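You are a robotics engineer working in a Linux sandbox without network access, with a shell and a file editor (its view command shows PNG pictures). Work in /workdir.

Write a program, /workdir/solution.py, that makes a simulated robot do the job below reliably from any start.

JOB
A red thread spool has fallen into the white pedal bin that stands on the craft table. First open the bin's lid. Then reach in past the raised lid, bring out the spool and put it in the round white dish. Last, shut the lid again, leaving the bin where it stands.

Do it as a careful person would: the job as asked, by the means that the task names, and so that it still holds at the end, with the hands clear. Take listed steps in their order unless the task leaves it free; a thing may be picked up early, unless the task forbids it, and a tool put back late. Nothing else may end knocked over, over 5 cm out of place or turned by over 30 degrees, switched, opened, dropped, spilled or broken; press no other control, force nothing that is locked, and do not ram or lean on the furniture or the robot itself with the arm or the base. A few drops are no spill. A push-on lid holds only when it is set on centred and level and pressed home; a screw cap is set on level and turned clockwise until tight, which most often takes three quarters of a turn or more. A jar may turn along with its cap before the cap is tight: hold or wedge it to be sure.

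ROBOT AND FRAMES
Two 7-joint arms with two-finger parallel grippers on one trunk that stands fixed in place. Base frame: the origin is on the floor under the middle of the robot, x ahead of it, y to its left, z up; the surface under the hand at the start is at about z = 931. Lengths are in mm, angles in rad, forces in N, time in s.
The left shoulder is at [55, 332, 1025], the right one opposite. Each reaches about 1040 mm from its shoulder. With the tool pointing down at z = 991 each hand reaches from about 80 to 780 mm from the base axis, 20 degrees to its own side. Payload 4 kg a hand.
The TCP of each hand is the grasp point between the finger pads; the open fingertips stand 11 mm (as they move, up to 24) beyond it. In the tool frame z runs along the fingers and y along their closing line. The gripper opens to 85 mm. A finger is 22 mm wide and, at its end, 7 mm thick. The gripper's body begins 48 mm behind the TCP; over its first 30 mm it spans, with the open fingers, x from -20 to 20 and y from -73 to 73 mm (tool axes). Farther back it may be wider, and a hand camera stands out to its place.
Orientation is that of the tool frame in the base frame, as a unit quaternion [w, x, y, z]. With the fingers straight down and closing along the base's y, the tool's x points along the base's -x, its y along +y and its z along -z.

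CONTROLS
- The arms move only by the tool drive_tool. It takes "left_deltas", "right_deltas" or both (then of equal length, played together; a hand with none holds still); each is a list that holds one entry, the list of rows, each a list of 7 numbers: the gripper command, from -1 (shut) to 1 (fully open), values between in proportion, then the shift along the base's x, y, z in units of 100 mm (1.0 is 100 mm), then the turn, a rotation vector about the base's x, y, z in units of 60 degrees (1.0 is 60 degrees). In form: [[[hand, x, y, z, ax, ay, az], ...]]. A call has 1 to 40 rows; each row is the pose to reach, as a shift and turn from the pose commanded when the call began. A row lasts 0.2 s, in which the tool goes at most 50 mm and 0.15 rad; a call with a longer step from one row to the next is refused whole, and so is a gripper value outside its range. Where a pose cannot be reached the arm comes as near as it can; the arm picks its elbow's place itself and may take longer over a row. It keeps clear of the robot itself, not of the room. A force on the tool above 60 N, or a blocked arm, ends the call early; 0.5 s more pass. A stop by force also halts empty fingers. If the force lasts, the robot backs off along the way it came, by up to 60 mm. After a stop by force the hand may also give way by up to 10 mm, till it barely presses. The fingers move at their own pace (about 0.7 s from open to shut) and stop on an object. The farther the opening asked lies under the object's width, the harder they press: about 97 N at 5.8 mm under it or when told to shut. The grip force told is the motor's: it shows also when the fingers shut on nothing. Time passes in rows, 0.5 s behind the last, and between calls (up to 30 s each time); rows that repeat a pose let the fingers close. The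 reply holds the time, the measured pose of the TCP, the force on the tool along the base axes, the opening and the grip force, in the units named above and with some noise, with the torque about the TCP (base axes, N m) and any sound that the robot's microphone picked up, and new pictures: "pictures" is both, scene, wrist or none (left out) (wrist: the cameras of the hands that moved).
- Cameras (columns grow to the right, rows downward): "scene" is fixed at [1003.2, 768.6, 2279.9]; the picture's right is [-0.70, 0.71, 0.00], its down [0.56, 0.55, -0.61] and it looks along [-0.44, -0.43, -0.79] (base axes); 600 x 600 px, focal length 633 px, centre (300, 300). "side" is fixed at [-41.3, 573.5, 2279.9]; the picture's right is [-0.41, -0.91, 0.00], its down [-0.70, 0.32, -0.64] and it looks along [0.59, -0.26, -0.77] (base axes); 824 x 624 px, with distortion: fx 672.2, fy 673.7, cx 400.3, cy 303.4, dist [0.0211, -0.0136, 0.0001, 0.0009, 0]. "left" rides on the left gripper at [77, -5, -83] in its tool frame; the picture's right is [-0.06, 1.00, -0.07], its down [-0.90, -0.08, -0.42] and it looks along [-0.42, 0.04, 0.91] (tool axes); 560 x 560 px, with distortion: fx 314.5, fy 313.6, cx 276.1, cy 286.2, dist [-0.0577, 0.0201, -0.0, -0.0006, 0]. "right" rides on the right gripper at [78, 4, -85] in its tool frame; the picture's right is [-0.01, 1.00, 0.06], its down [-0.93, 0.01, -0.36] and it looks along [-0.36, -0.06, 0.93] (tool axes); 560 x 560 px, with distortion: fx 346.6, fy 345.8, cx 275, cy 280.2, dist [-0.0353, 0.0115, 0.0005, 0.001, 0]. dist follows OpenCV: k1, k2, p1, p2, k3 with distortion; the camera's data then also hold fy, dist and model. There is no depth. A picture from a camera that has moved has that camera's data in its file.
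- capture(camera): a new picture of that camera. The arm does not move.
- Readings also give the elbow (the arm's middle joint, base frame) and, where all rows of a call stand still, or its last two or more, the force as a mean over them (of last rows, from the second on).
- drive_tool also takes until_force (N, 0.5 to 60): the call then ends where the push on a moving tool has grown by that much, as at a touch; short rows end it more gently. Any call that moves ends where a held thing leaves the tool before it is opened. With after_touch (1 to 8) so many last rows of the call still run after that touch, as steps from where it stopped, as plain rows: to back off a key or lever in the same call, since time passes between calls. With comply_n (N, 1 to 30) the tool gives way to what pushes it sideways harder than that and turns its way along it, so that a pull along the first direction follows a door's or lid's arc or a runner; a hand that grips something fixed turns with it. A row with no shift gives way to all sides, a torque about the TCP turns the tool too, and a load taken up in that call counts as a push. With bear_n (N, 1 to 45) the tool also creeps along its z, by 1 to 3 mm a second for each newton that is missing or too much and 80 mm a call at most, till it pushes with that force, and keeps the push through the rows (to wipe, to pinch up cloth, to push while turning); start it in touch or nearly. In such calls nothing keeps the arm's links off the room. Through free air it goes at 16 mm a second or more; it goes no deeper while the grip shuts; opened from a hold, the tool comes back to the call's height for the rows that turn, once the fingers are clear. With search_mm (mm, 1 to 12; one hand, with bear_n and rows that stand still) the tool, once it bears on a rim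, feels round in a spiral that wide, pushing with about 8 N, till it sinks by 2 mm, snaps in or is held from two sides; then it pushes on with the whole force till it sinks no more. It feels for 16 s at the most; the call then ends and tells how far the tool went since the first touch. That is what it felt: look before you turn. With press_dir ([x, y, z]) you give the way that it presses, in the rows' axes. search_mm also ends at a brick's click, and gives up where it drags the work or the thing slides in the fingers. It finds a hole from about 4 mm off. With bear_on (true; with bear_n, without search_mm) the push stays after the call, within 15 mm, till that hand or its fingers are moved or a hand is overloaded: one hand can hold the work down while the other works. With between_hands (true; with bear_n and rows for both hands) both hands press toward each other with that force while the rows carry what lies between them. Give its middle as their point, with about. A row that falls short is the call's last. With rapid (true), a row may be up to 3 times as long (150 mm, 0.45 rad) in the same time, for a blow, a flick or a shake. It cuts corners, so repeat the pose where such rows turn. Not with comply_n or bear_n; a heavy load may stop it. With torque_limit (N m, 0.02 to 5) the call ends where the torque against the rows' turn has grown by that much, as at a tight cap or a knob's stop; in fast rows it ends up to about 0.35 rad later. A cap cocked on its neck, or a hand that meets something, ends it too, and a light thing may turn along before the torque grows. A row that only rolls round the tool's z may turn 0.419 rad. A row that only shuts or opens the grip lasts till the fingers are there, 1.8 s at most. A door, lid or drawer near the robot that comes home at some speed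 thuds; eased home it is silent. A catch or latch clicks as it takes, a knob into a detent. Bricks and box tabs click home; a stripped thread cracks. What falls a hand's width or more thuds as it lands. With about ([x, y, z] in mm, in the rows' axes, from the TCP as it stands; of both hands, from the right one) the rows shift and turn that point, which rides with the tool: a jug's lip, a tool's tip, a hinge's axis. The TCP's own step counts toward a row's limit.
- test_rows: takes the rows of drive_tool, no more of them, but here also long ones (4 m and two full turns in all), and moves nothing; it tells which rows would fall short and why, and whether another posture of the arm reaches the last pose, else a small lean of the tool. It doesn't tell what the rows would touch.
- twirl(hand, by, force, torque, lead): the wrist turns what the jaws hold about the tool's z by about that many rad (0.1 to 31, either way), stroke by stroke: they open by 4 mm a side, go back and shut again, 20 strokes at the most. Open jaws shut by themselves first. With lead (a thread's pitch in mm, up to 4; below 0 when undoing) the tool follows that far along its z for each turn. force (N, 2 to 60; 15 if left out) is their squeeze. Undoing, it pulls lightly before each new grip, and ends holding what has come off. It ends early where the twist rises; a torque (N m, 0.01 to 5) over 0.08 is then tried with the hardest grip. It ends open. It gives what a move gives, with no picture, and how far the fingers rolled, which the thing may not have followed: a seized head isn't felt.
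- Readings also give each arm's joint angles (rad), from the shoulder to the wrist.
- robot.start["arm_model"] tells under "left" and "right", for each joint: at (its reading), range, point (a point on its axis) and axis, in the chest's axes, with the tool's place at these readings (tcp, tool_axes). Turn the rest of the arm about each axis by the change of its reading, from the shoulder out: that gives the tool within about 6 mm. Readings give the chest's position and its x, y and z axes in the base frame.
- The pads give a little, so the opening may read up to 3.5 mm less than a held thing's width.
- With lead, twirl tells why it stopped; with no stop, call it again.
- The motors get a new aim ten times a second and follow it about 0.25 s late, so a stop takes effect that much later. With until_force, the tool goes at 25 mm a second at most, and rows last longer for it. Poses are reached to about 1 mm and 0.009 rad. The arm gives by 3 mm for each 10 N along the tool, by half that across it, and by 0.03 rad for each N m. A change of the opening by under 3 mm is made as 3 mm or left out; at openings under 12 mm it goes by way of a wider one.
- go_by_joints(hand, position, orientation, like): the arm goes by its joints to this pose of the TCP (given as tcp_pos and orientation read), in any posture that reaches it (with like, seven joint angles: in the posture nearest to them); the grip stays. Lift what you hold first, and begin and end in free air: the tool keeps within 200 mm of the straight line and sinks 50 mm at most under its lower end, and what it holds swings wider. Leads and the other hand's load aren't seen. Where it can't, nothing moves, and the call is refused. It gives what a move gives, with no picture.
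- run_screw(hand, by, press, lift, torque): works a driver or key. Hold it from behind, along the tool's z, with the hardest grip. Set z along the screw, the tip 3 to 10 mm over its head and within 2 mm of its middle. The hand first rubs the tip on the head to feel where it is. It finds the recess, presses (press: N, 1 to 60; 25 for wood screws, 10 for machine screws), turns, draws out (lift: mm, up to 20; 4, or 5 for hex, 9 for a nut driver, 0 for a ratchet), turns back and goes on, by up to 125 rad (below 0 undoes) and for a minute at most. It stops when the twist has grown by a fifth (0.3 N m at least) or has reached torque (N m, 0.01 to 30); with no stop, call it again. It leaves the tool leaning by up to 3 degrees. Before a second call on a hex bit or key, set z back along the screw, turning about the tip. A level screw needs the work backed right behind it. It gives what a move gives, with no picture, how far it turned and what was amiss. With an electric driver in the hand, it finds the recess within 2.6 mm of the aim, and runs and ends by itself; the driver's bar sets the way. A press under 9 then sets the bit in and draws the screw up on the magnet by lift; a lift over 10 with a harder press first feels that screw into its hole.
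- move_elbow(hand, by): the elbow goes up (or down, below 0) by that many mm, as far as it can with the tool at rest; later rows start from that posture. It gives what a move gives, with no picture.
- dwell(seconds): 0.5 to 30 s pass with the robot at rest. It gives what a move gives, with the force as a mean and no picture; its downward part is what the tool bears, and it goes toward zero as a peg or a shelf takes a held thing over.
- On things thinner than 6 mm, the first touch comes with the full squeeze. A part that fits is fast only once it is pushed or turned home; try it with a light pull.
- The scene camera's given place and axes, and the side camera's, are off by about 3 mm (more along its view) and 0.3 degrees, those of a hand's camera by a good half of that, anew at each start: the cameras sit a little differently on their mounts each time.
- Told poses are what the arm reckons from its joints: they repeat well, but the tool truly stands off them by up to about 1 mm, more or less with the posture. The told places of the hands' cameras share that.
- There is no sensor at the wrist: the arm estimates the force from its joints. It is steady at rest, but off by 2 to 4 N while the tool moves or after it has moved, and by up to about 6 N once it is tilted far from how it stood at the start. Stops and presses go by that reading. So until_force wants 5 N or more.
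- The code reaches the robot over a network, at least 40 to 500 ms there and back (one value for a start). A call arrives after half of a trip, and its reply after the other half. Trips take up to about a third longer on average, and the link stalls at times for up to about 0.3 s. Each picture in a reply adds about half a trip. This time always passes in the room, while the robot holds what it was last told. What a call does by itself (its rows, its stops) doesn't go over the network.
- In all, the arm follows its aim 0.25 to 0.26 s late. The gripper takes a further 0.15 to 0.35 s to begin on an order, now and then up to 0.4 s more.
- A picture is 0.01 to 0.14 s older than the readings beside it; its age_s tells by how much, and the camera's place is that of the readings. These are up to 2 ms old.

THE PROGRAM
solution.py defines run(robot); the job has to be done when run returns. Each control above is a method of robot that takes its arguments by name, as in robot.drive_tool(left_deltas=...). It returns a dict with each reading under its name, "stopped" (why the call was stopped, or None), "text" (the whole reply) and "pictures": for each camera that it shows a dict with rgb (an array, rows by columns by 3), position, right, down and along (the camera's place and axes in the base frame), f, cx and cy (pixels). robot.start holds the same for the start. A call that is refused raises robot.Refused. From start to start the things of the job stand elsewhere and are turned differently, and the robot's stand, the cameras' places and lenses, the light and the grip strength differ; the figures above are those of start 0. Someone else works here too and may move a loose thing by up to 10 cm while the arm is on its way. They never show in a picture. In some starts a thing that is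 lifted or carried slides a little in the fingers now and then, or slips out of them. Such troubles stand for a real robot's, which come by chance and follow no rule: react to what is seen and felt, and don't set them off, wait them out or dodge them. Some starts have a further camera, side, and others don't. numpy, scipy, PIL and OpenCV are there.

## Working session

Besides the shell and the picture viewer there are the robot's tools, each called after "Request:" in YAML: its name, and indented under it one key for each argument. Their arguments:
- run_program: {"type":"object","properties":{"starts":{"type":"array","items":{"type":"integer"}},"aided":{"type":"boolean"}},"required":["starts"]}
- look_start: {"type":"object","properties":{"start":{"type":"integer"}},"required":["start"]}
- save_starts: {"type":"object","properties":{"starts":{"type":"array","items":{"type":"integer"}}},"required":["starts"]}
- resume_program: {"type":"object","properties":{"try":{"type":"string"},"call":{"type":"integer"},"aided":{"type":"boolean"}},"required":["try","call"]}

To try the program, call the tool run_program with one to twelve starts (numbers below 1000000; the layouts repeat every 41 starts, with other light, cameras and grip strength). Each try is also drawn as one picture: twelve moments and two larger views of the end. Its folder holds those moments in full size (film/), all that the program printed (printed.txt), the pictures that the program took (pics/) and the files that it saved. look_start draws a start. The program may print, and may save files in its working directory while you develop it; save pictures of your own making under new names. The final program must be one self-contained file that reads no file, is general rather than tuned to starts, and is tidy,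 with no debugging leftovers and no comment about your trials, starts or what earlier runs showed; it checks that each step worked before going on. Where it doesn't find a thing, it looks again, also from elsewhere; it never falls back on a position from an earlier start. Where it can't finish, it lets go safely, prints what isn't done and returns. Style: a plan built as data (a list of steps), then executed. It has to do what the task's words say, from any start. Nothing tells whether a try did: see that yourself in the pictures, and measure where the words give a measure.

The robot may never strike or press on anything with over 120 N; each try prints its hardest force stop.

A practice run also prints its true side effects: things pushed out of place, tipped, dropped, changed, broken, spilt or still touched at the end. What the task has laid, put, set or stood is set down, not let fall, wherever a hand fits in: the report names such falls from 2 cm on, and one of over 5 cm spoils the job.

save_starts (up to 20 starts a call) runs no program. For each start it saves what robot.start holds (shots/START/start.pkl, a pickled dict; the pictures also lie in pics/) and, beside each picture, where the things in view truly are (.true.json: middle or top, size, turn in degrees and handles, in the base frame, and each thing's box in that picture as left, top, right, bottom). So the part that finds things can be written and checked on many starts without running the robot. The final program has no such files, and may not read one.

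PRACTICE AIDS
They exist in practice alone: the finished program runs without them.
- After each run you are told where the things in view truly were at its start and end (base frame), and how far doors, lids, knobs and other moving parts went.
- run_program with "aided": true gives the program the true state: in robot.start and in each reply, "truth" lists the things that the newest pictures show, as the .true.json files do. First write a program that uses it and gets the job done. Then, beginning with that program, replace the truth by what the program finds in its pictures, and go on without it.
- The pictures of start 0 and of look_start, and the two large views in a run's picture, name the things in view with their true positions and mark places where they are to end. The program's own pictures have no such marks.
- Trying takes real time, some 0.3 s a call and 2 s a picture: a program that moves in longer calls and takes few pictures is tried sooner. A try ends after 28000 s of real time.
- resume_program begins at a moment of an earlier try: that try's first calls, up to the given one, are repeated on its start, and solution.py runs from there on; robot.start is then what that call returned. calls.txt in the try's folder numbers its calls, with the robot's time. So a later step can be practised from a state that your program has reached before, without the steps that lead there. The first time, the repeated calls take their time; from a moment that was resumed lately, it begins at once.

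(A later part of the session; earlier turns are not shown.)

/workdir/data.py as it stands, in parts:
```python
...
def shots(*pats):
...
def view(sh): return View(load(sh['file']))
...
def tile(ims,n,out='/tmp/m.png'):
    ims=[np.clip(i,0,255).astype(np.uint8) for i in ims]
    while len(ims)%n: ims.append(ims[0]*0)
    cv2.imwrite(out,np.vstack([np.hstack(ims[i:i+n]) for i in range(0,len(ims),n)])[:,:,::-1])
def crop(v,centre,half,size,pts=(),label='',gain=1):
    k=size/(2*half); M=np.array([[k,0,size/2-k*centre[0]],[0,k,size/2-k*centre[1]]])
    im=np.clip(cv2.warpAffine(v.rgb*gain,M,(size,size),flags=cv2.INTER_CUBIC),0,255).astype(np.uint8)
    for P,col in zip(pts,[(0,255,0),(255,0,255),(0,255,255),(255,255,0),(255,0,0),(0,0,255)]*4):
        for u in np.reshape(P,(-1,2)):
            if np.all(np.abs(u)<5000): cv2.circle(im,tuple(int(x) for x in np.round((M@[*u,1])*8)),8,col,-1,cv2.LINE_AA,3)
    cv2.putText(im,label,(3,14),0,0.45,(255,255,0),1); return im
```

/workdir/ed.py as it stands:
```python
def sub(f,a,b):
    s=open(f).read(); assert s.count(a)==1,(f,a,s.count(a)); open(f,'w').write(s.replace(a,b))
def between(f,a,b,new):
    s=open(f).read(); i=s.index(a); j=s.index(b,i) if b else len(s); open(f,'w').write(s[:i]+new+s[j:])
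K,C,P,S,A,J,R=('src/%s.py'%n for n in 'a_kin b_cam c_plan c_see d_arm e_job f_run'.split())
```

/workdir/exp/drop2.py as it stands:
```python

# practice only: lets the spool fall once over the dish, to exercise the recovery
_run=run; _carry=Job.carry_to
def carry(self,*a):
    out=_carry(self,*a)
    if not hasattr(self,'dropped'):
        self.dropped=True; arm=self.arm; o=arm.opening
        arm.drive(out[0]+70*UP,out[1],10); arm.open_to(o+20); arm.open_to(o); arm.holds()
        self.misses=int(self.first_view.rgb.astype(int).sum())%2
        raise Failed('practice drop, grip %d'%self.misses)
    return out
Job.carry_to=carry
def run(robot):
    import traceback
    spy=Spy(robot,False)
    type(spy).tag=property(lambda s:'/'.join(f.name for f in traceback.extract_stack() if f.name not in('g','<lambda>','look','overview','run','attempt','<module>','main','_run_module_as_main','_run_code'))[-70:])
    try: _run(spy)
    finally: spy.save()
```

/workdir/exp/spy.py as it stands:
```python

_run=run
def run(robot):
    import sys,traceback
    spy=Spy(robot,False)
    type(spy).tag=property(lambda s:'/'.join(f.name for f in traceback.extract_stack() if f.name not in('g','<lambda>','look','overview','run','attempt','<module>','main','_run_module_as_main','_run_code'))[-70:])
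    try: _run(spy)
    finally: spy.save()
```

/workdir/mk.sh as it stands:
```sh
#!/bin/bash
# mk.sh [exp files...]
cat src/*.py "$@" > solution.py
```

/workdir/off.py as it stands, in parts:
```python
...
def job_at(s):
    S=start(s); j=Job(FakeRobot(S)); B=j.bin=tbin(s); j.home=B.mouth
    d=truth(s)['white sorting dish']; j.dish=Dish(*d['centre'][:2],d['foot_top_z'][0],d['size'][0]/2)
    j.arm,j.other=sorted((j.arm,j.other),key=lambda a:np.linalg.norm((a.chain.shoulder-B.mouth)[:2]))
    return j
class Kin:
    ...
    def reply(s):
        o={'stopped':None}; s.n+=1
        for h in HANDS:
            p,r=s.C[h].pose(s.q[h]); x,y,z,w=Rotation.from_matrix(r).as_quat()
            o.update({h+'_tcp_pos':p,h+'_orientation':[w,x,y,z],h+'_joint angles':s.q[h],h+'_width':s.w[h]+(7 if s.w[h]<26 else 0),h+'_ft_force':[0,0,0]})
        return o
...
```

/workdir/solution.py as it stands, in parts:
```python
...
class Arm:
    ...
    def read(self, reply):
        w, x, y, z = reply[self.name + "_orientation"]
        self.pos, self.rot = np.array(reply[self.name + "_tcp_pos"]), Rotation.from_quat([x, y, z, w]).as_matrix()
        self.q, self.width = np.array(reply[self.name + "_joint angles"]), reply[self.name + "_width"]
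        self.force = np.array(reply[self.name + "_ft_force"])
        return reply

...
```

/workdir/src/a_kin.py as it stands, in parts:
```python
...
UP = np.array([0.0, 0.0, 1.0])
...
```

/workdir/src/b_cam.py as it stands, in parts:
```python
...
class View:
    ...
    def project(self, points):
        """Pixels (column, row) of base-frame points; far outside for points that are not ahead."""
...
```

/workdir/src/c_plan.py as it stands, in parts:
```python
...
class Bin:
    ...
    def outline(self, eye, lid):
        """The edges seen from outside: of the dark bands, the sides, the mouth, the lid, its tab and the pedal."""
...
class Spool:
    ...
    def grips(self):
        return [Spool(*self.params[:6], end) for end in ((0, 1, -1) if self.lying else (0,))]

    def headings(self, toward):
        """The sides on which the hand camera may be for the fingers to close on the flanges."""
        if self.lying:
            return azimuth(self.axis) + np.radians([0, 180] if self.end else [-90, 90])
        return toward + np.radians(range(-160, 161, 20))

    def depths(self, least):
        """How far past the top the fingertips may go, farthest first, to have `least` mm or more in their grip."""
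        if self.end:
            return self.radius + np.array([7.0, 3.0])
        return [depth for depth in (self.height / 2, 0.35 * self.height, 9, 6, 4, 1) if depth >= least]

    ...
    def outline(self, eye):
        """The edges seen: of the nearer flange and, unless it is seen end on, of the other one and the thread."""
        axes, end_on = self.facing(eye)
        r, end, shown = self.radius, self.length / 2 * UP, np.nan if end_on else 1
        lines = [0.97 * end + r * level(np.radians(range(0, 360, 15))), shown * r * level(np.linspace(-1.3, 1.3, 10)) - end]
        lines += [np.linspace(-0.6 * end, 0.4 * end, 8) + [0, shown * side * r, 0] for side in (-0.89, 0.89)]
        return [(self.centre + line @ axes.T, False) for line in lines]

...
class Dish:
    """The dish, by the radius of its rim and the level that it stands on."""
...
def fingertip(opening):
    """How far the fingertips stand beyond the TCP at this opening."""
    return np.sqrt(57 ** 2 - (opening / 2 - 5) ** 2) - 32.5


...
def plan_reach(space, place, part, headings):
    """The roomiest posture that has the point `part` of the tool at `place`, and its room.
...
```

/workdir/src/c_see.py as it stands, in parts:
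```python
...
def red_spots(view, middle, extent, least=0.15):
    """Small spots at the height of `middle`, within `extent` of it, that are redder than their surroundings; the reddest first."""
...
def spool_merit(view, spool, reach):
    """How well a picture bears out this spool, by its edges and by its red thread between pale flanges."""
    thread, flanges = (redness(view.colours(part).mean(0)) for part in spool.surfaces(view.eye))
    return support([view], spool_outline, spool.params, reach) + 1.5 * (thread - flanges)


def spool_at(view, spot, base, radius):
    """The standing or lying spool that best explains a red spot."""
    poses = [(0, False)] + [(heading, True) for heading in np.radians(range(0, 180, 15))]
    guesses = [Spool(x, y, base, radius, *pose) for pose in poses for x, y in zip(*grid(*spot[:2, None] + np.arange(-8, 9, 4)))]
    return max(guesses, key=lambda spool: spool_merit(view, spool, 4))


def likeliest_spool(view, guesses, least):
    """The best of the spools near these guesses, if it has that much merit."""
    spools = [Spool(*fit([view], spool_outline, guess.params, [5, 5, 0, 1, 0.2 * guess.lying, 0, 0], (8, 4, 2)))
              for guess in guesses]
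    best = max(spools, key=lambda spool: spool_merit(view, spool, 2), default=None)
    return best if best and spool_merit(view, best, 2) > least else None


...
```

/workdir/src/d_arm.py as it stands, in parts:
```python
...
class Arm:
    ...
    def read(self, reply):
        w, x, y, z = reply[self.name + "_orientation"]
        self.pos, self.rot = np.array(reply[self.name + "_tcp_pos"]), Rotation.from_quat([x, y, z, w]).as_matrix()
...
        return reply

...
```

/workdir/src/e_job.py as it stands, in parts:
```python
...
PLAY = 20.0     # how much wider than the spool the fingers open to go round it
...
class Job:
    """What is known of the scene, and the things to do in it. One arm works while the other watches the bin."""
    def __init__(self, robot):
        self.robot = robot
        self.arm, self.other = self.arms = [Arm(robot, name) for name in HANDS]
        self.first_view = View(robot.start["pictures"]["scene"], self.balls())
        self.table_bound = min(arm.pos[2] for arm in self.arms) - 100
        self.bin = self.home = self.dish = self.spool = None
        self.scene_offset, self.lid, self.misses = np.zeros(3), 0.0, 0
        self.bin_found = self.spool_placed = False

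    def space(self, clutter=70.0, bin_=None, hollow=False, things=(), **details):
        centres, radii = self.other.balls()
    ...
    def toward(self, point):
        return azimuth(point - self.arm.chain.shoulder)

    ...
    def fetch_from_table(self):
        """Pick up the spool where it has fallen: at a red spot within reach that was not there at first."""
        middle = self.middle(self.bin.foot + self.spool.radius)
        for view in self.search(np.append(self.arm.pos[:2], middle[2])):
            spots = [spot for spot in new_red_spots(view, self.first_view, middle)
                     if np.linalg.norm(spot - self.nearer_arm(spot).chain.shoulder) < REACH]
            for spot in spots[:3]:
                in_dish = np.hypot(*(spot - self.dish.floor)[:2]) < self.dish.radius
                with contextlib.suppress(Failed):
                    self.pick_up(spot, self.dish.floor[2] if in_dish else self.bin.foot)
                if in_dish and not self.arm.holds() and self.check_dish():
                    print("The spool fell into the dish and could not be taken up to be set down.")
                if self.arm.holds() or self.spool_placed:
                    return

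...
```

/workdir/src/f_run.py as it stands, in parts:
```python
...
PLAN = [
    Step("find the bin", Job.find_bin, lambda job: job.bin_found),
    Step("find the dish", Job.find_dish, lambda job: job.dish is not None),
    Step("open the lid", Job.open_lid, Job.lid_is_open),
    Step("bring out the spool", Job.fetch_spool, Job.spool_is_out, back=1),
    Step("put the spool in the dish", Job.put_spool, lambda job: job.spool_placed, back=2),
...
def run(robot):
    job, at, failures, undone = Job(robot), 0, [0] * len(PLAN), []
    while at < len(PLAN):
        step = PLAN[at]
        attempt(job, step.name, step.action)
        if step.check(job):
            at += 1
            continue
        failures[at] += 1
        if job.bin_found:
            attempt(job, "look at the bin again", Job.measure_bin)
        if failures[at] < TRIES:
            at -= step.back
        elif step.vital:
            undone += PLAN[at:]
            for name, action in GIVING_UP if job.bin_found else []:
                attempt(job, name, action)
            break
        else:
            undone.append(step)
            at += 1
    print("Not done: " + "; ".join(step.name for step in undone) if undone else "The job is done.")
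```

```bash
cd /workdir && python3 - <<'E'
from ed import *
sub(A,'''        self.q, self.width = np.array(reply[self.name + "_joint angles"]), reply[self.name + "_width"]
        self.force = np.array(reply[self.name + "_ft_force"])
''','''        self.q = np.clip(reply[self.name + "_joint angles"], *(self.chain.limits + [0.025, -0.025]).T)
        self.width, self.force = reply[self.name + "_width"], np.array(reply[self.name + "_ft_force"])
''')
E
cat > /tmp/d125.py <<'E'
import sys; sys.path.insert(0,'/workdir')
from data import *
ims=[]
for sh in shots('031*'):
    if 'pick_up/look_at' not in sh['tag']: continue
    v=view(sh); T=sh['T']; t=[T[k] for k in T if 'spool' in k and 'red' in k][0]; d=T['white sorting dish']
    j=job_at(sh['s']%41); j.lid=1.64
    dz=d['foot_top_z'][0]-j.dish.foot[2]
    j.dish=Dish(*d['centre'][:2],d['foot_top_z'][0],d['size'][0]/2)
    r=min(t['size'])/2; spot=np.append(t['centre'][:2],j.dish.floor[2]+r)
    spots=red_spots(v,spot,(130,130))[:2]
    sp=likeliest_spool(v,[spool_at(v,s,j.dish.floor[2],r) for s in spots],0)
    print(sh['s'],t['centre'],t['size'],t['foot_top_z'],'dish',d['centre'],d['size'],dz,'merit',spool_merit(v,sp,2).round(2),sp.params)
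    for g in sp.grips():
        space=j.space(0.0,None,False,[j.dish],opening=g.span+PLAY)
        print('   ',g.end,[round(plan_reach(space,g.top-dp*UP,fingertip(g.span)*UP,g.headings(j.toward(g.centre)))[1],1) for dp in g.depths(1)])
    ims.append(crop(v,v.project(spot),90,300,[v.project(np.concatenate([l for l,_ in sp.outline(v.eye)]))],str(sh['s'])))
tile(ims,4)
E
python3 /tmp/d125.py
```

```text
Traceback (most recent call last):
  File "/tmp/d125.py", line 6, in <module>
    v=view(sh); T=sh['T']; t=[T[k] for k in T if 'spool' in k and 'red' in k][0]; d=T['white sorting dish']
                             ~~~~~~~~~~~~~~~~~~~~~~~~~~~~~~~~~~~~~~~~~~~~~~~~^^^
IndexError: list index out of range
```

View /tmp/m.png

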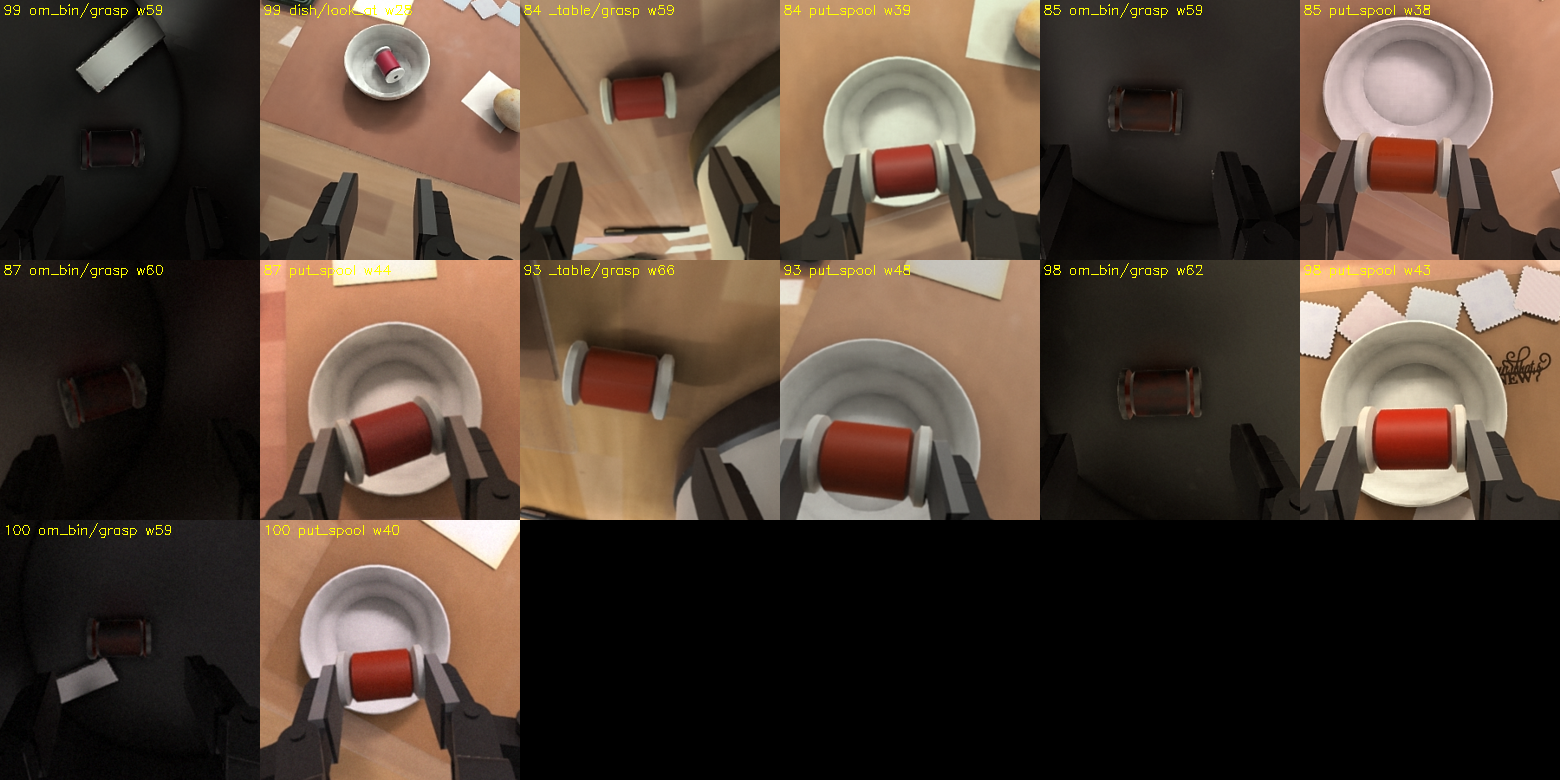

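```bash
cd /workdir && python3 -c "
from data import *
print(list(shots('031*')[-1]['T']))" && sed -i "s/if 'spool' in k and 'red' in k/if 'spool' in k/" /tmp/d125.py && python3 /tmp/d125.py
```

```text
['pedal bin lid', 'white sorting dish', 'pedal', 'pedal bin', 'egg-shaped blending sponge', 'small square card', 'brown craft sheet', 'blue thread bobbin', 'clear table mat', 'white twine', 'pink thread bobbin', 'grey thread bobbin', 'large square card', 'black word cut-out', 'pink flowered swatch', 'lilac flowered swatch', 'fine-liner cap', 'pink card strip', 'yellow ink pad', 'thread spool', 'yellow ink pad lid', 'grey checked swatch']
125 [876.0, 232.0, 891.0] [25.0, 25.0, 39.0] [875.0, 907.0] dish [867.0, 216.0, 891.0] [101.0, 98.0, 31.0] 0.0 merit 1.58 [874.51 231.9  882.    12.35   2.8    1.     0.  ]
    0 [-inf, -inf, -inf, -inf, -inf, -inf]
    1 [np.float64(0.2), np.float64(-1.0)]
    -1 [np.float64(-2.8), np.float64(-1.6)]
126 [734.0, -452.0, 814.0] [25.0, 25.0, 38.0] [799.0, 830.0] dish [745.0, -449.0, 814.0] [99.0, 96.0, 31.0] 0.0 merit 1.35 [ 734.   -453.6   805.     12.14    0.5     1.      0.  ]
    0 [np.float64(0.5), np.float64(3.8), np.float64(3.3), np.float64(6.0), np.float64(7.9), np.float64(10.3)]
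    1 [np.float64(13.6), np.float64(12.7)]
    -1 [np.float64(1.5), np.float64(0.5)]
129 [919.0, 98.0, 829.0] [27.0, 27.0, 41.0] [814.0, 845.0] dish [906.0, 95.0, 829.0] [106.0, 104.0, 33.0] 0.0 merit 1.24 [920.53  97.62 819.    13.61   0.12   1.     0.  ]
    0 [-inf, -inf, -inf, -inf, -inf, -inf]
    1 [np.float64(4.2), np.float64(2.0)]
    -1 [np.float64(7.2), np.float64(9.4)]
131 [843.0, 151.0, 875.0] [25.0, 25.0, 38.0] [858.0, 892.0] dish [843.0, 150.0, 874.0] [98.0, 96.0, 31.0] 0.0 merit 1.33 [840.86 151.84 866.    12.18   0.37   1.     0.  ]
    0 [np.float64(-26.1), np.float64(-26.1), np.float64(-26.1), np.float64(-26.1), np.float64(-26.1), np.float64(-26.1)]
    1 [np.float64(8.6), np.float64(7.1)]
    -1 [np.float64(1.4), np.float64(1.5)]
133 [923.0, 134.0, 892.0] [29.0, 29.0, 44.0] [873.0, 911.0] dish [907.0, 119.0, 891.0] [115.0, 113.0, 36.0] 0.0 merit 1.51 [920.19 138.37 880.    14.18   2.58   1.     0.  ]
    0 [-inf, -inf, -inf, -inf, -inf, -inf]
    1 [np.float64(-41.5), np.float64(-41.5)]
    -1 [np.float64(-44.6), np.float64(-44.6)]
139 [825.0, 366.0, 957.0] [28.0, 28.0, 42.0] [938.0, 976.0] dish [832.0, 361.0, 956.0] [110.0, 107.0, 34.0] 0.0 merit 1.51 [823.71 366.5  946.    13.48   0.18   1.     0.  ]
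    0 [-inf, -inf, -inf, -inf, -inf, -inf]
    1 [np.float64(11.8), np.float64(10.2)]
    -1 [np.float64(0.2), np.float64(2.0)]
151 [923.0, 259.0, 805.0] [24.0, 24.0, 37.0] [783.0, 827.0] dish [912.0, 238.0, 796.0] [96.0, 94.0, 30.0] 0.0 merit 1.1 [919.07 254.88 789.    11.66   0.51   1.     0.  ]
    0 [np.float64(-53.7), np.float64(-72.1), np.float64(-51.5), np.float64(-70.3), np.float64(-69.3), np.float64(-69.2)]
    1 [np.float64(0.1), np.float64(-0.3)]
    -1 [np.float64(1.4), np.float64(1.2)]
```

```bash
cd /workdir && python3 - <<'E'
from ed import *
sub(J,'''        self.bin_found = self.spool_placed = False
''','''        self.bin_found = self.spool_placed = False
        self.undone = []
''')
sub(J,'''print("The spool fell into the dish and could not be taken up to be set down.")''','''self.undone.append("set the spool down (it fell into the dish, where the fingers can't take it)")''')
sub(R,'''job, at, failures, undone = Job(robot), 0, [0] * len(PLAN), []''','''job, at, failures = Job(robot), 0, [0] * len(PLAN)''')
sub(R,'''            undone += PLAN[at:]
''','''            job.undone += [rest.name for rest in PLAN[at:]]
''')
sub(R,'''            undone.append(step)
''','''            job.undone.append(step.name)
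''')
sub(R,'''"; ".join(step.name for step in undone) if undone else''','''"; ".join(job.undone) if job.undone else''')
E
./mk.sh exp/common.py exp/drop2.py && python3 -c "import solution"
```

```text
(no output)
```

Request:
run_program:
  starts: [139]
  aided: true

```text
start 139: the program ran to its end; ended at 234 s after 92 calls; force stops 0; side effects: none; picture: runs/032_start139/film.png
truly, at the start (base frame, mm): pedal bin lid middle [380.0, 656.0, 1332.0], turned to -0.0 degrees (shut 0.0, open 94.0); white sorting dish middle [832.0, 361.0, 956.0], turned -80.0 degrees; pedal bin middle [380.0, 657.0, 1125.0], turned -23.0 degrees; pedal middle [317.0, 510.0, 980.0], turned to -0.0 degrees (shut 0.0, open 6.0); hello stamp middle [557.0, -241.0, 951.0], turned -88.0 degrees; brown powdered gift tag middle [578.0, -300.0, 938.0], turned -83.0 degrees; grey powdered gift tag middle [587.0, -353.0, 938.0], turned -87.0 degrees; thanks stamp middle [619.0, -225.0, 951.0], turned -81.0 degrees; watercolour card middle [721.0, -314.0, 938.0], turned -85.0 degrees; heat tool switch middle [695.0, -530.0, 984.0], turned to -12.0 degrees (shut -12.0, open 12.0); black ink pad lid middle [717.0, -205.0, 953.0], turned -96.0 degrees; black ink pad middle [717.0, -205.0, 947.0], turned -96.0 degrees; black fine-liner pen middle [470.0, 905.0, 943.0], turned -106.0 degrees; embossing heat tool middle [715.0, -528.0, 962.0], turned -175.0 degrees
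truly, at the end (base frame, mm): pedal bin lid middle [380.0, 657.0, 1332.0], turned to -0.0 degrees (shut 0.0, open 94.0); thread spool middle [834.0, 371.0, 957.0], turned -91.0 degrees; white sorting dish middle [833.0, 367.0, 956.0], turned -80.0 degrees; pedal bin middle [381.0, 658.0, 1125.0], turned -23.0 degrees; pedal middle [317.0, 511.0, 980.0], turned to -0.0 degrees (shut 0.0, open 6.0)
truly, parts that move: pedal bin lid turns from 0 (shut) to 94 (open) degrees: -0 at the start, -0 to 94 on the way, -0 at the end; pedal turns from 0 (shut) to 6 (open) degrees: -0 at the start, -0 to -0 on the way, -0 at the end; heat tool switch turns from -12 (shut) to 12 (open) degrees: -12 at the start, -12 to -12 on the way, -12 at the end
put the spool in the dish: practice drop, grip 0
The job is done.
```

```bash
cd /workdir && ./mk.sh exp/common.py exp/spy.py && python3 -c "import solution"
```

```text
(no output)
```

Request:
run_program:
  starts: [164,168,177,183,185,186,188,190]

```text
start 164: the program ran to its end; ended at 293 s after 114 calls; force stops 0; side effects: none; picture: runs/033_start164/film.png
truly, at the start (base frame, mm): pedal bin lid middle [526.0, 542.0, 1329.0], turned to -0.0 degrees (shut 0.0, open 94.0); white sorting dish middle [932.0, 132.0, 950.0], turned -119.0 degrees; hello stamp middle [600.0, -401.0, 944.0], turned -96.0 degrees; brown powdered gift tag middle [613.0, -464.0, 931.0], turned -91.0 degrees; thanks stamp middle [664.0, -394.0, 944.0], turned -89.0 degrees; grey powdered gift tag middle [615.0, -518.0, 931.0], turned -95.0 degrees; pedal bin middle [527.0, 543.0, 1120.0], turned -31.0 degrees; pedal middle [440.0, 399.0, 973.0], turned to 0.0 degrees (shut 0.0, open 6.0); black ink pad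 lid middle [765.0, -386.0, 947.0], turned -104.0 degrees; black ink pad middle [765.0, -386.0, 940.0], turned -104.0 degrees
truly, at the end (base frame, mm): pedal bin lid middle [529.0, 541.0, 1329.0], turned to -0.0 degrees (shut 0.0, open 94.0); thread spool middle [924.0, 144.0, 950.0], turned 68.0 degrees; white sorting dish middle [932.0, 132.0, 950.0], turned -119.0 degrees; pedal bin middle [529.0, 542.0, 1120.0], turned -31.0 degrees; pedal middle [442.0, 398.0, 973.0], turned to 0.0 degrees (shut 0.0, open 6.0)
truly, parts that move: pedal bin lid turns from 0 (shut) to 94 (open) degrees: -0 at the start, -0 to 94 on the way, -0 at the end; pedal turns from 0 (shut) to 6 (open) degrees: 0 at the start, 0 to 0.5 on the way, 0 at the end
The job is done.

start 168: the program ran to its end; ended at 252 s after 103 calls; force stops 0; side effects: none; picture: runs/033_start168/film.png
truly, at the start (base frame, mm): pedal bin lid middle [667.0, 104.0, 1338.0], turned to -0.0 degrees (shut 0.0, open 94.0); white sorting dish middle [915.0, -142.0, 983.0], turned -22.0 degrees; pedal bin middle [667.0, 105.0, 1142.0], turned -31.0 degrees; pedal middle [589.0, -23.0, 1004.0], turned to -0.0 degrees (shut 0.0, open 6.0)
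truly, at the end (base frame, mm): pedal bin lid middle [666.0, 103.0, 1338.0], turned to -0.0 degrees (shut 0.0, open 94.0); thread spool middle [910.0, -141.0, 984.0], turned -98.0 degrees; white sorting dish middle [916.0, -142.0, 983.0], turned -22.0 degrees
truly, parts that move: pedal bin lid turns from 0 (shut) to 94 (open) degrees: -0 at the start, -0 to 94 on the way, -0 at the end; pedal turns from 0 (shut) to 6 (open) degrees: -0 at the start, -0 to -0 on the way, -0 at the end
The job is done.

start 177: the program ran to its end; ended at 259 s after 101 calls; force stops 0; side effects: none; picture: runs/033_start177/film.png
truly, at the start (base frame, mm): pedal bin lid middle [437.0, 692.0, 1378.0], turned to -0.0 degrees (shut 0.0, open 94.0); white sorting dish middle [752.0, 497.0, 1017.0], turned 123.0 degrees; pedal middle [334.0, 577.0, 1038.0], turned to -0.0 degrees (shut 0.0, open 6.0); pedal bin middle [438.0, 693.0, 1178.0], turned -42.0 degrees; hello stamp middle [637.0, -224.0, 1010.0], turned -88.0 degrees; brown powdered gift tag middle [658.0, -283.0, 997.0], turned -83.0 degrees; grey powdered gift tag middle [669.0, -336.0, 997.0], turned -87.0 degrees; thanks stamp middle [699.0, -207.0, 1010.0], turned -81.0 degrees
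truly, at the end (base frame, mm): pedal bin lid middle [440.0, 691.0, 1378.0], turned to -0.0 degrees (shut 0.0, open 94.0); thread spool middle [763.0, 497.0, 1025.0], turned -132.0 degrees; white sorting dish middle [752.0, 497.0, 1017.0], turned 123.0 degrees; pedal middle [335.0, 576.0, 1038.0], turned to -0.0 degrees (shut 0.0, open 6.0); pedal bin middle [441.0, 692.0, 1178.0], turned -42.0 degrees
truly, parts that move: pedal bin lid turns from 0 (shut) to 94 (open) degrees: -0 at the start, -0 to 94 on the way, -0 at the end; pedal turns from 0 (shut) to 6 (open) degrees: -0 at the start, -0 to -0 on the way, -0 at the end
The job is done.

start 183: the program ran to its end; ended at 222 s after 89 calls; force stops 0; side effects: none; picture: runs/033_start183/film.png
truly, at the start (base frame, mm): pedal bin lid middle [633.0, 281.0, 1313.0], turned to -0.0 degrees (shut 0.0, open 94.0); white sorting dish middle [1001.0, -109.0, 971.0], turned -15.0 degrees; pedal middle [528.0, 182.0, 989.0], turned to -0.0 degrees (shut 0.0, open 6.0); pedal bin middle [634.0, 282.0, 1122.0], turned -47.0 degrees; black fine-liner pen middle [768.0, 448.0, 955.0], turned -135.0 degrees
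truly, at the end (base frame, mm): pedal bin lid middle [633.0, 287.0, 1313.0], turned to -0.0 degrees (shut 0.0, open 94.0); thread spool middle [984.0, -114.0, 972.0], turned 103.0 degrees; white sorting dish middle [1001.0, -109.0, 971.0], turned -15.0 degrees; pedal middle [525.0, 189.0, 989.0], turned to -0.0 degrees (shut 0.0, open 6.0); pedal bin middle [634.0, 288.0, 1122.0], turned -48.0 degrees
truly, parts that move: pedal bin lid turns from 0 (shut) to 94 (open) degrees: -0 at the start, -0 to 93.4 on the way, -0 at the end; pedal turns from 0 (shut) to 6 (open) degrees: -0 at the start, -0 to -0 on the way, -0 at the end; tweezers arm turns from 3 (shut) to 0 (open) degrees: 2.6 at the start, 2.6 to 2.6 on the way, 2.6 at the end
The job is done.

start 185: the program ran to its end; ended at 286 s after 105 calls; force stops 0; side effects: none; picture: runs/033_start185/film.png
truly, at the start (base frame, mm): pedal bin lid middle [517.0, 510.0, 1378.0], turned to -0.0 degrees (shut 0.0, open 94.0); white sorting dish middle [902.0, 181.0, 990.0], turned 18.0 degrees; hello stamp middle [610.0, -385.0, 984.0], turned -94.0 degrees; brown powdered gift tag middle [624.0, -445.0, 971.0], turned -89.0 degrees; thanks stamp middle [672.0, -375.0, 984.0], turned -87.0 degrees; grey powdered gift tag middle [628.0, -497.0, 971.0], turned -93.0 degrees; pedal bin middle [517.0, 511.0, 1165.0], turned -14.0 degrees; black ink pad lid middle [770.0, -365.0, 989.0], turned -102.0 degrees; black ink pad middle [770.0, -365.0, 982.0], turned -102.0 degrees; pedal middle [481.0, 361.0, 1015.0], turned to -0.0 degrees (shut 0.0, open 6.0); watercolour card middle [763.0, -473.0, 972.0], turned -91.0 degrees; clear piercing ruler middle [763.0, -175.0, 976.0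], turned -165.0 degrees
truly, at the end (base frame, mm): pedal bin lid middle [515.0, 511.0, 1378.0], turned to -0.0 degrees (shut 0.0, open 94.0); thread spool middle [887.0, 184.0, 991.0], turned -80.0 degrees; white sorting dish middle [902.0, 181.0, 990.0], turned 18.0 degrees; pedal bin middle [515.0, 512.0, 1165.0], turned -18.0 degrees; pedal middle [466.0, 365.0, 1015.0], turned to -0.0 degrees (shut 0.0, open 6.0)
truly, parts that move: pedal bin lid turns from 0 (shut) to 94 (open) degrees: -0 at the start, -0 to 94 on the way, -0 at the end; pedal turns from 0 (shut) to 6 (open) degrees: -0 at the start, -0 to -0 on the way, -0 at the end
The job is done.

start 186: the program ran to its end; ended at 641 s after 266 calls; force stops 0; side effects: none; picture: runs/033_start186/film.png
truly, at the start (base frame, mm): pedal bin lid middle [698.0, -200.0, 1302.0], turned to -0.0 degrees (shut 0.0, open 94.0); white sorting dish middle [704.0, -761.0, 925.0], turned -105.0 degrees; pedal middle [548.0, -183.0, 949.0], turned to 0.0 degrees (shut 0.0, open 6.0); pedal bin middle [699.0, -200.0, 1094.0], turned -96.0 degrees
truly, at the end (base frame, mm): pedal bin lid middle [849.0, -214.0, 1413.0], turned to 94.0 degrees (shut 0.0, open 94.0); thread spool middle [899.0, -419.0, 921.0], turned -109.0 degrees; white sorting dish middle [704.0, -761.0, 925.0], turned -105.0 degrees
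truly, parts that move: pedal bin lid turns from 0 (shut) to 94 (open) degrees: -0 at the start, -0 to 94 on the way, 94 at the end; pedal turns from 0 (shut) to 6 (open) degrees: 0 at the start, 0 to 0.4 on the way, 0.4 at the end
put the spool in the dish: stopped (right hand): the held thing left the tool; the commanded pose is now the measured one
Not done: bring out the spool; put the spool in the dish; have the bin where it stood; shut the lid; take the hands away

start 188: the program ran to its end; ended at 270 s after 97 calls; force stops 0; side effects: none; picture: runs/033_start188/film.png
truly, at the start (base frame, mm): pedal bin lid middle [525.0, 640.0, 1363.0], turned to -0.0 degrees (shut 0.0, open 94.0); white sorting dish middle [917.0, 242.0, 991.0], turned 158.0 degrees; hello stamp middle [552.0, -296.0, 985.0], turned -97.0 degrees; brown powdered gift tag middle [564.0, -358.0, 972.0], turned -92.0 degrees; grey powdered gift tag middle [565.0, -412.0, 972.0], turned -96.0 degrees; thanks stamp middle [616.0, -290.0, 985.0], turned -90.0 degrees; pedal middle [427.0, 508.0, 1014.0], turned to -0.0 degrees (shut 0.0, open 6.0); pedal bin middle [526.0, 641.0, 1157.0], turned -37.0 degrees; watercolour card middle [704.0, -395.0, 972.0], turned -94.0 degrees; black ink pad lid middle [717.0, -285.0, 989.0], turned -105.0 degrees; black ink pad middle [717.0, -285.0, 982.0], turned -105.0 degrees; heat tool switch middle [644.0, -605.0, 1019.0], turned to -12.0 degrees (shut -12.0, open 12.0); embossing heat tool middle [665.0, -605.0, 996.0], turned 176.0 degrees
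truly, at the end (base frame, mm): pedal bin lid middle [528.0, 643.0, 1363.0], turned to -0.0 degrees (shut 0.0, open 94.0); thread spool middle [901.0, 241.0, 991.0], turned -90.0 degrees; white sorting dish middle [915.0, 241.0, 991.0], turned 158.0 degrees; pedal middle [430.0, 511.0, 1014.0], turned to 0.0 degrees (shut 0.0, open 6.0); pedal bin middle [528.0, 644.0, 1157.0], turned -37.0 degrees
truly, parts that move: pedal bin lid turns from 0 (shut) to 94 (open) degrees: -0 at the start, -0 to 94 on the way, -0 at the end; pedal turns from 0 (shut) to 6 (open) degrees: -0 at the start, -0 to -0 on the way, 0 at the end; heat tool switch turns from -12 (shut) to 12 (open) degrees: -12 at the start, -12 to -12 on the way, -12 at the end
The job is done.

start 190: the program ran to its end; ended at 319 s after 117 calls; force stops 0; side effects: none; picture: runs/033_start190/film.png
truly, at the start (base frame, mm): pedal bin lid middle [531.0, 562.0, 1396.0], turned to -0.0 degrees (shut 0.0, open 94.0); white sorting dish middle [930.0, 149.0, 1029.0], turned -140.0 degrees; hello stamp middle [546.0, -388.0, 1021.0], turned -98.0 degrees; brown powdered gift tag middle [557.0, -451.0, 1008.0], turned -93.0 degrees; thanks stamp middle [611.0, -383.0, 1021.0], turned -91.0 degrees; grey powdered gift tag middle [557.0, -507.0, 1008.0], turned -97.0 degrees; black ink pad lid middle [714.0, -380.0, 1025.0], turned -106.0 degrees; black ink pad middle [714.0, -380.0, 1018.0], turned -106.0 degrees; pedal middle [447.0, 440.0, 1049.0], turned to -0.0 degrees (shut 0.0, open 6.0); watercolour card middle [699.0, -491.0, 1008.0], turned -95.0 degrees; pedal bin middle [532.0, 563.0, 1192.0], turned -34.0 degrees; clear piercing ruler middle [721.0, -181.0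, 1012.0], turned -169.0 degrees; foam-taped card layer middle [721.0, -170.0, 1009.0], turned -98.0 degrees
truly, at the end (base frame, mm): pedal bin lid middle [532.0, 562.0, 1396.0], turned to -0.0 degrees (shut 0.0, open 94.0); thread spool middle [912.0, 152.0, 1030.0], turned -105.0 degrees; white sorting dish middle [930.0, 149.0, 1029.0], turned -140.0 degrees; pedal bin middle [533.0, 563.0, 1192.0], turned -29.0 degrees; pedal middle [460.0, 433.0, 1049.0], turned to -0.0 degrees (shut 0.0, open 6.0)
truly, parts that move: pedal bin lid turns from 0 (shut) to 94 (open) degrees: -0 at the start, -0 to 94 on the way, -0 at the end; pedal turns from 0 (shut) to 6 (open) degrees: -0 at the start, -0 to -0 on the way, -0 at the end
The job is done.
```

```bash
cd /workdir; grep -n "" runs/033_start186/log.txt | sed -n '55,135p' | sed -E 's/^[0-9]+://; s/ F \[[^]]*\]//' | cut -c1-170
```

```text
55 capture right measure_bin
56 go_by r  t 149.8 [ 553. -585. 1269.] w 15.2 q [-0.48  0.18 -0.02  1.13  0.02  1.22 -0.01]  
57 capture right fetch_spool/fetch_from_table/search/look_at
58 go_by r  t 154.4 [ 756. -442. 1069.] w 15.2 q [-0.27  0.48 -0.    1.5  -0.61  0.43  1.17]  
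59 capture right fetch_spool/fetch_from_table/pick_up/look_at
60 capture scene fetch_spool/fetch_from_table/search
61 go_by r  t 157.3 [ 721. -437. 1116.] w 15.2 q [-0.28  0.35 -0.    1.55 -0.56  0.46  0.74]  
62 capture right fetch_spool/fetch_from_table/pick_up/look_at
63 go_by r  t 159.7 [ 688. -413. 1285.] w 15.2 q [-0.32  0.2  -0.    1.29 -0.54  0.83  0.65]  
64 go_by r  t 163.5 [ 377. -255. 1468.] w 15.2 q [-0.31 -0.12  0.    0.78 -0.6   1.87  0.53]  
65 capture right fetch_spool/fetch_from_table/search/look_at
66 go_by r  t 168.2 [ 377. -406. 1467.] w 15.2 q [ 0.21 -0.11 -0.07  0.77  0.59  1.88 -0.51]  
67 capture right fetch_spool/fetch_from_table/search/look_at
68 go_by r  t 172.6 [ 702. -441. 1258.] w 15.2 q [-0.24  0.27 -0.03  1.19 -0.11  0.85  0.47]  
69 go_by r  t 175.3 [ 760. -441. 1069.] w 15.2 q [-0.27  0.49 -0.01  1.48 -0.6   0.43  1.16]  
70 capture right fetch_spool/fetch_from_table/pick_up/look_at
71 go_by r  t 180.5 [ 404. -377. 1356.] w 15.2 q [-1.04 -0.13  0.06  1.69 -1.26  1.79  1.63]  
72 capture scene fetch_spool/fetch_from_table/search
73 go_by l  t 182.2 [ 422.  247. 1337.] w 85.2 q [-0.63  0.09  0.04  1.74 -1.39  1.9   1.88]  
74 go_by r  t 186.8 [ 720. -437. 1116.] w 15.2 q [-0.28  0.35  0.    1.55 -0.59  0.48  0.77]  
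75 capture right fetch_spool/fetch_from_table/pick_up/look_at
76 go_by r  t 191.9 [ 403. -377. 1356.] w 15.2 q [-1.02 -0.13  0.09  1.69 -1.26  1.79  1.64]  
77 go_by l  t 196.5 [ 389.  151. 1062.] w 85.2 q [ 0.09 -0.22 -0.01  2.3  -0.9   0.64  1.31]  
78 capture left fetch_spool/fetch_from_table/pick_up/look_at
79 go_by l  t 201.5 [ 339.  208. 1465.] w 85.2 q [ 0.26 -0.13 -0.01  0.7  -0.15  1.91  0.07]  
80 capture left fetch_spool/fetch_from_table/search/look_at
81 go_by l  t 204.7 [ 339.  454. 1465.] w 85.2 q [-0.52 -0.13  0.03  0.7  -0.14  1.91  0.06]  
82 capture left fetch_spool/fetch_from_table/search/look_at
83 go_by l  t 211.0 [ 422.  248. 1337.] w 85.2 q [-0.56  0.09  0.12  1.74 -1.39  1.91  1.87]  
84 capture scene fetch_spool/fetch_from_table/search
85 go_by r  t 215.4 [ 758. -473. 1065.] w 15.2 q [-0.43  0.57 -0.01  1.37 -0.9   0.71  1.31]  
86 capture right fetch_spool/fetch_from_table/pick_up/look_at
87 drive r 1 t 217.0 [ 758. -473. 1065.] w 48.0 q [-0.44  0.57 -0.01  1.37 -0.9   0.71  1.31]  
88 go_by r  t 221.0 [ 678. -403. 1314.] w 48.4 q [-0.24  0.29  0.02  0.93 -0.31  1.21  0.46]  
89 go_by r  t 222.6 [ 626. -312. 1354.] w 48.4 q [-0.04  0.24  0.01  0.8  -0.15  1.43  0.23]  
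90 go_by r  t 224.2 [ 552. -227. 1374.] w 48.4 q [ 0.2   0.23 -0.02  0.64  0.01  1.71  0.  ]  
91 drive r 21 t 234.5 [ 581. -222. 1136.] w 48.4 q [ 0.19  0.53 -0.02  0.86  0.    1.72  0.  ]  
92 capture right fetch_spool/fetch_from_bin/look_inside
93 drive r 16 t 238.7 [ 590. -220. 1136.] w 48.4 q [ 0.33  0.58  0.24  0.78 -0.09  1.78 -1.16]  
94 go_by r  t 240.1 [ 590. -219. 1136.] w 48.4 q [ 0.25  0.58  0.05  0.77  0.02  1.78 -1.22]  
95 capture right fetch_spool/fetch_from_bin/look_behind_fingers
96 drive r 31 t 247.3 [ 591. -219. 1136.] w 48.4 q [-0.01  0.62 -0.47  0.76  0.22  1.78  1.09]  
97 go_by r  t 249.3 [ 591. -219. 1136.] w 48.4 q [ 0.18  0.58  0.    0.76 -0.06  1.78  1.25]  
98 capture right fetch_spool/fetch_from_bin/look_behind_fingers
99 drive r 21 t 260.5 [ 551. -228. 1373.] w 48.4 q [ 0.31  0.22  0.19  0.65 -0.08  1.7   0.04]  
100 capture scene measure_bin
101 capture left measure_bin
102 drive r 1 t 261.9 [ 551. -228. 1373.] w 48.4 q [ 0.31  0.22  0.19  0.66 -0.08  1.7   0.04]  
103 go_by r  t 263.9 [ 551. -228. 1373.] w 48.4 q [0.2  0.23 0.   0.65 0.   1.7  0.  ]  
104 drive r 21 t 274.1 [ 580. -222. 1137.] w 48.4 q [ 0.2   0.53 -0.    0.86 -0.    1.72  0.  ]  
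105 capture right fetch_spool/fetch_from_bin/look_inside
106 drive r 16 t 278.4 [ 590. -219. 1136.] w 48.0 q [ 0.34  0.58  0.25  0.78 -0.09  1.78 -1.16]  
107 go_by r  t 279.8 [ 590. -220. 1135.] w 48.4 q [ 0.24  0.58  0.02  0.78  0.04  1.77 -1.23]  
108 capture right fetch_spool/fetch_from_bin/look_behind_fingers
109 drive r 31 t 286.9 [ 591. -220. 1135.] w 48.4 q [-0.01  0.62 -0.46  0.76  0.22  1.78  1.1 ]  
110 go_by r  t 289.0 [ 590. -220. 1135.] w 48.4 q [ 0.17  0.58 -0.    0.78 -0.05  1.77  1.24]  
111 capture right fetch_spool/fetch_from_bin/look_behind_fingers
112 drive r 21 t 300.1 [ 551. -228. 1374.] w 48.4 q [ 0.3   0.23  0.18  0.65 -0.08  1.71  0.03]  
113 go_by r  t 303.3 [ 394. -262. 1278.] w 48.4 q [ 0.23 -0.33  0.02  1.55  0.01  1.3  -0.01]  
114 go_by r  t 304.2 [ 387. -263. 1266.] w 48.4 q [ 0.2  -0.35 -0.    1.6   0.01  1.27 -0.  ]  
115 capture right fetch_spool/fetch_from_table/search/look_at
116 capture scene fetch_spool/fetch_from_table/search
117 go_by r  t 306.4 [ 461. -260. 1343.] w 48.4 q [ 0.09 -0.27  0.    1.46 -0.13  1.13  0.19]  
118 go_by r  t 309.0 [ 671. -386. 1329.] w 48.0 q [-0.2   0.12  0.08  1.31 -0.53  0.8   0.76]  
119 go_by r  t 310.5 [ 730. -437. 1224.] w 48.4 q [-0.38  0.32 -0.03  1.32 -0.67  0.73  0.99]  
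120 go_by r  t 312.2 [ 760. -474. 1064.] w 48.4 q [-0.45  0.58 -0.03  1.37 -0.89  0.7   1.3 ]  
121 capture right fetch_spool/fetch_from_table/pick_up/look_at
122 drive r 1 t 313.4 [ 760. -474. 1064.] w 48.4 q [-0.44  0.58 -0.03  1.37 -0.89  0.7   1.3 ]  
123 go_by r  t 318.7 [ 838. -414. 1044.] w 48.4 q [-0.14  1.    0.06  0.34 -0.15  1.4  -0.24]  
124 drive r 10 t 322.4 [ 876. -420.  982.] w 48.4 q [-0.14  1.22  0.08  0.04 -0.17  1.46 -0.27]  
125 capture right fetch_spool/fetch_from_table/pick_up/grasp
126 drive r 2 t 323.5 [ 879. -420.  973.] w 48.0 q [-0.14  1.23  0.08  0.05 -0.17  1.44 -0.27]  
127 drive r 9 t 325.9 [ 879. -420.  939.] w 48.4 q [-0.13  1.17  0.06  0.31 -0.15  1.26 -0.24]  
128 drive r 1 t 327.5 [ 879. -420.  939.] w 26.7 q [-0.13  1.17  0.06  0.3  -0.15  1.26 -0.24]  
129 drive r 8 t 329.5 [ 878. -420.  970.] w 16.1 q [-0.14  1.24  0.07  0.04 -0.16  1.45 -0.27] stopped in row 6 (right hand): the held thing left the tool; the commanded 
130 go_by r  t 331.1 [ 838. -416. 1044.] w 16.1 q [-0.13  1.    0.06  0.34 -0.15  1.4  -0.25]  
131 go_by r  t 335.1 [ 722. -437. 1114.] w 16.4 q [-0.31  0.36 -0.04  1.55 -0.54  0.46  0.73]  
132 capture right fetch_spool/fetch_from_table/pick_up/look_at
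133 go_by r  t 337.7 [ 683. -411. 1290.] w 16.1 q [-0.35  0.2  -0.04  1.27 -0.52  0.86  0.64]  
134 go_by r  t 341.4 [ 377. -256. 1466.] w 16.1 q [-0.35 -0.12 -0.02  0.8  -0.61  1.87  0.55]  
135 capture right fetch_spool/fetch_from_table/search/look_at
```

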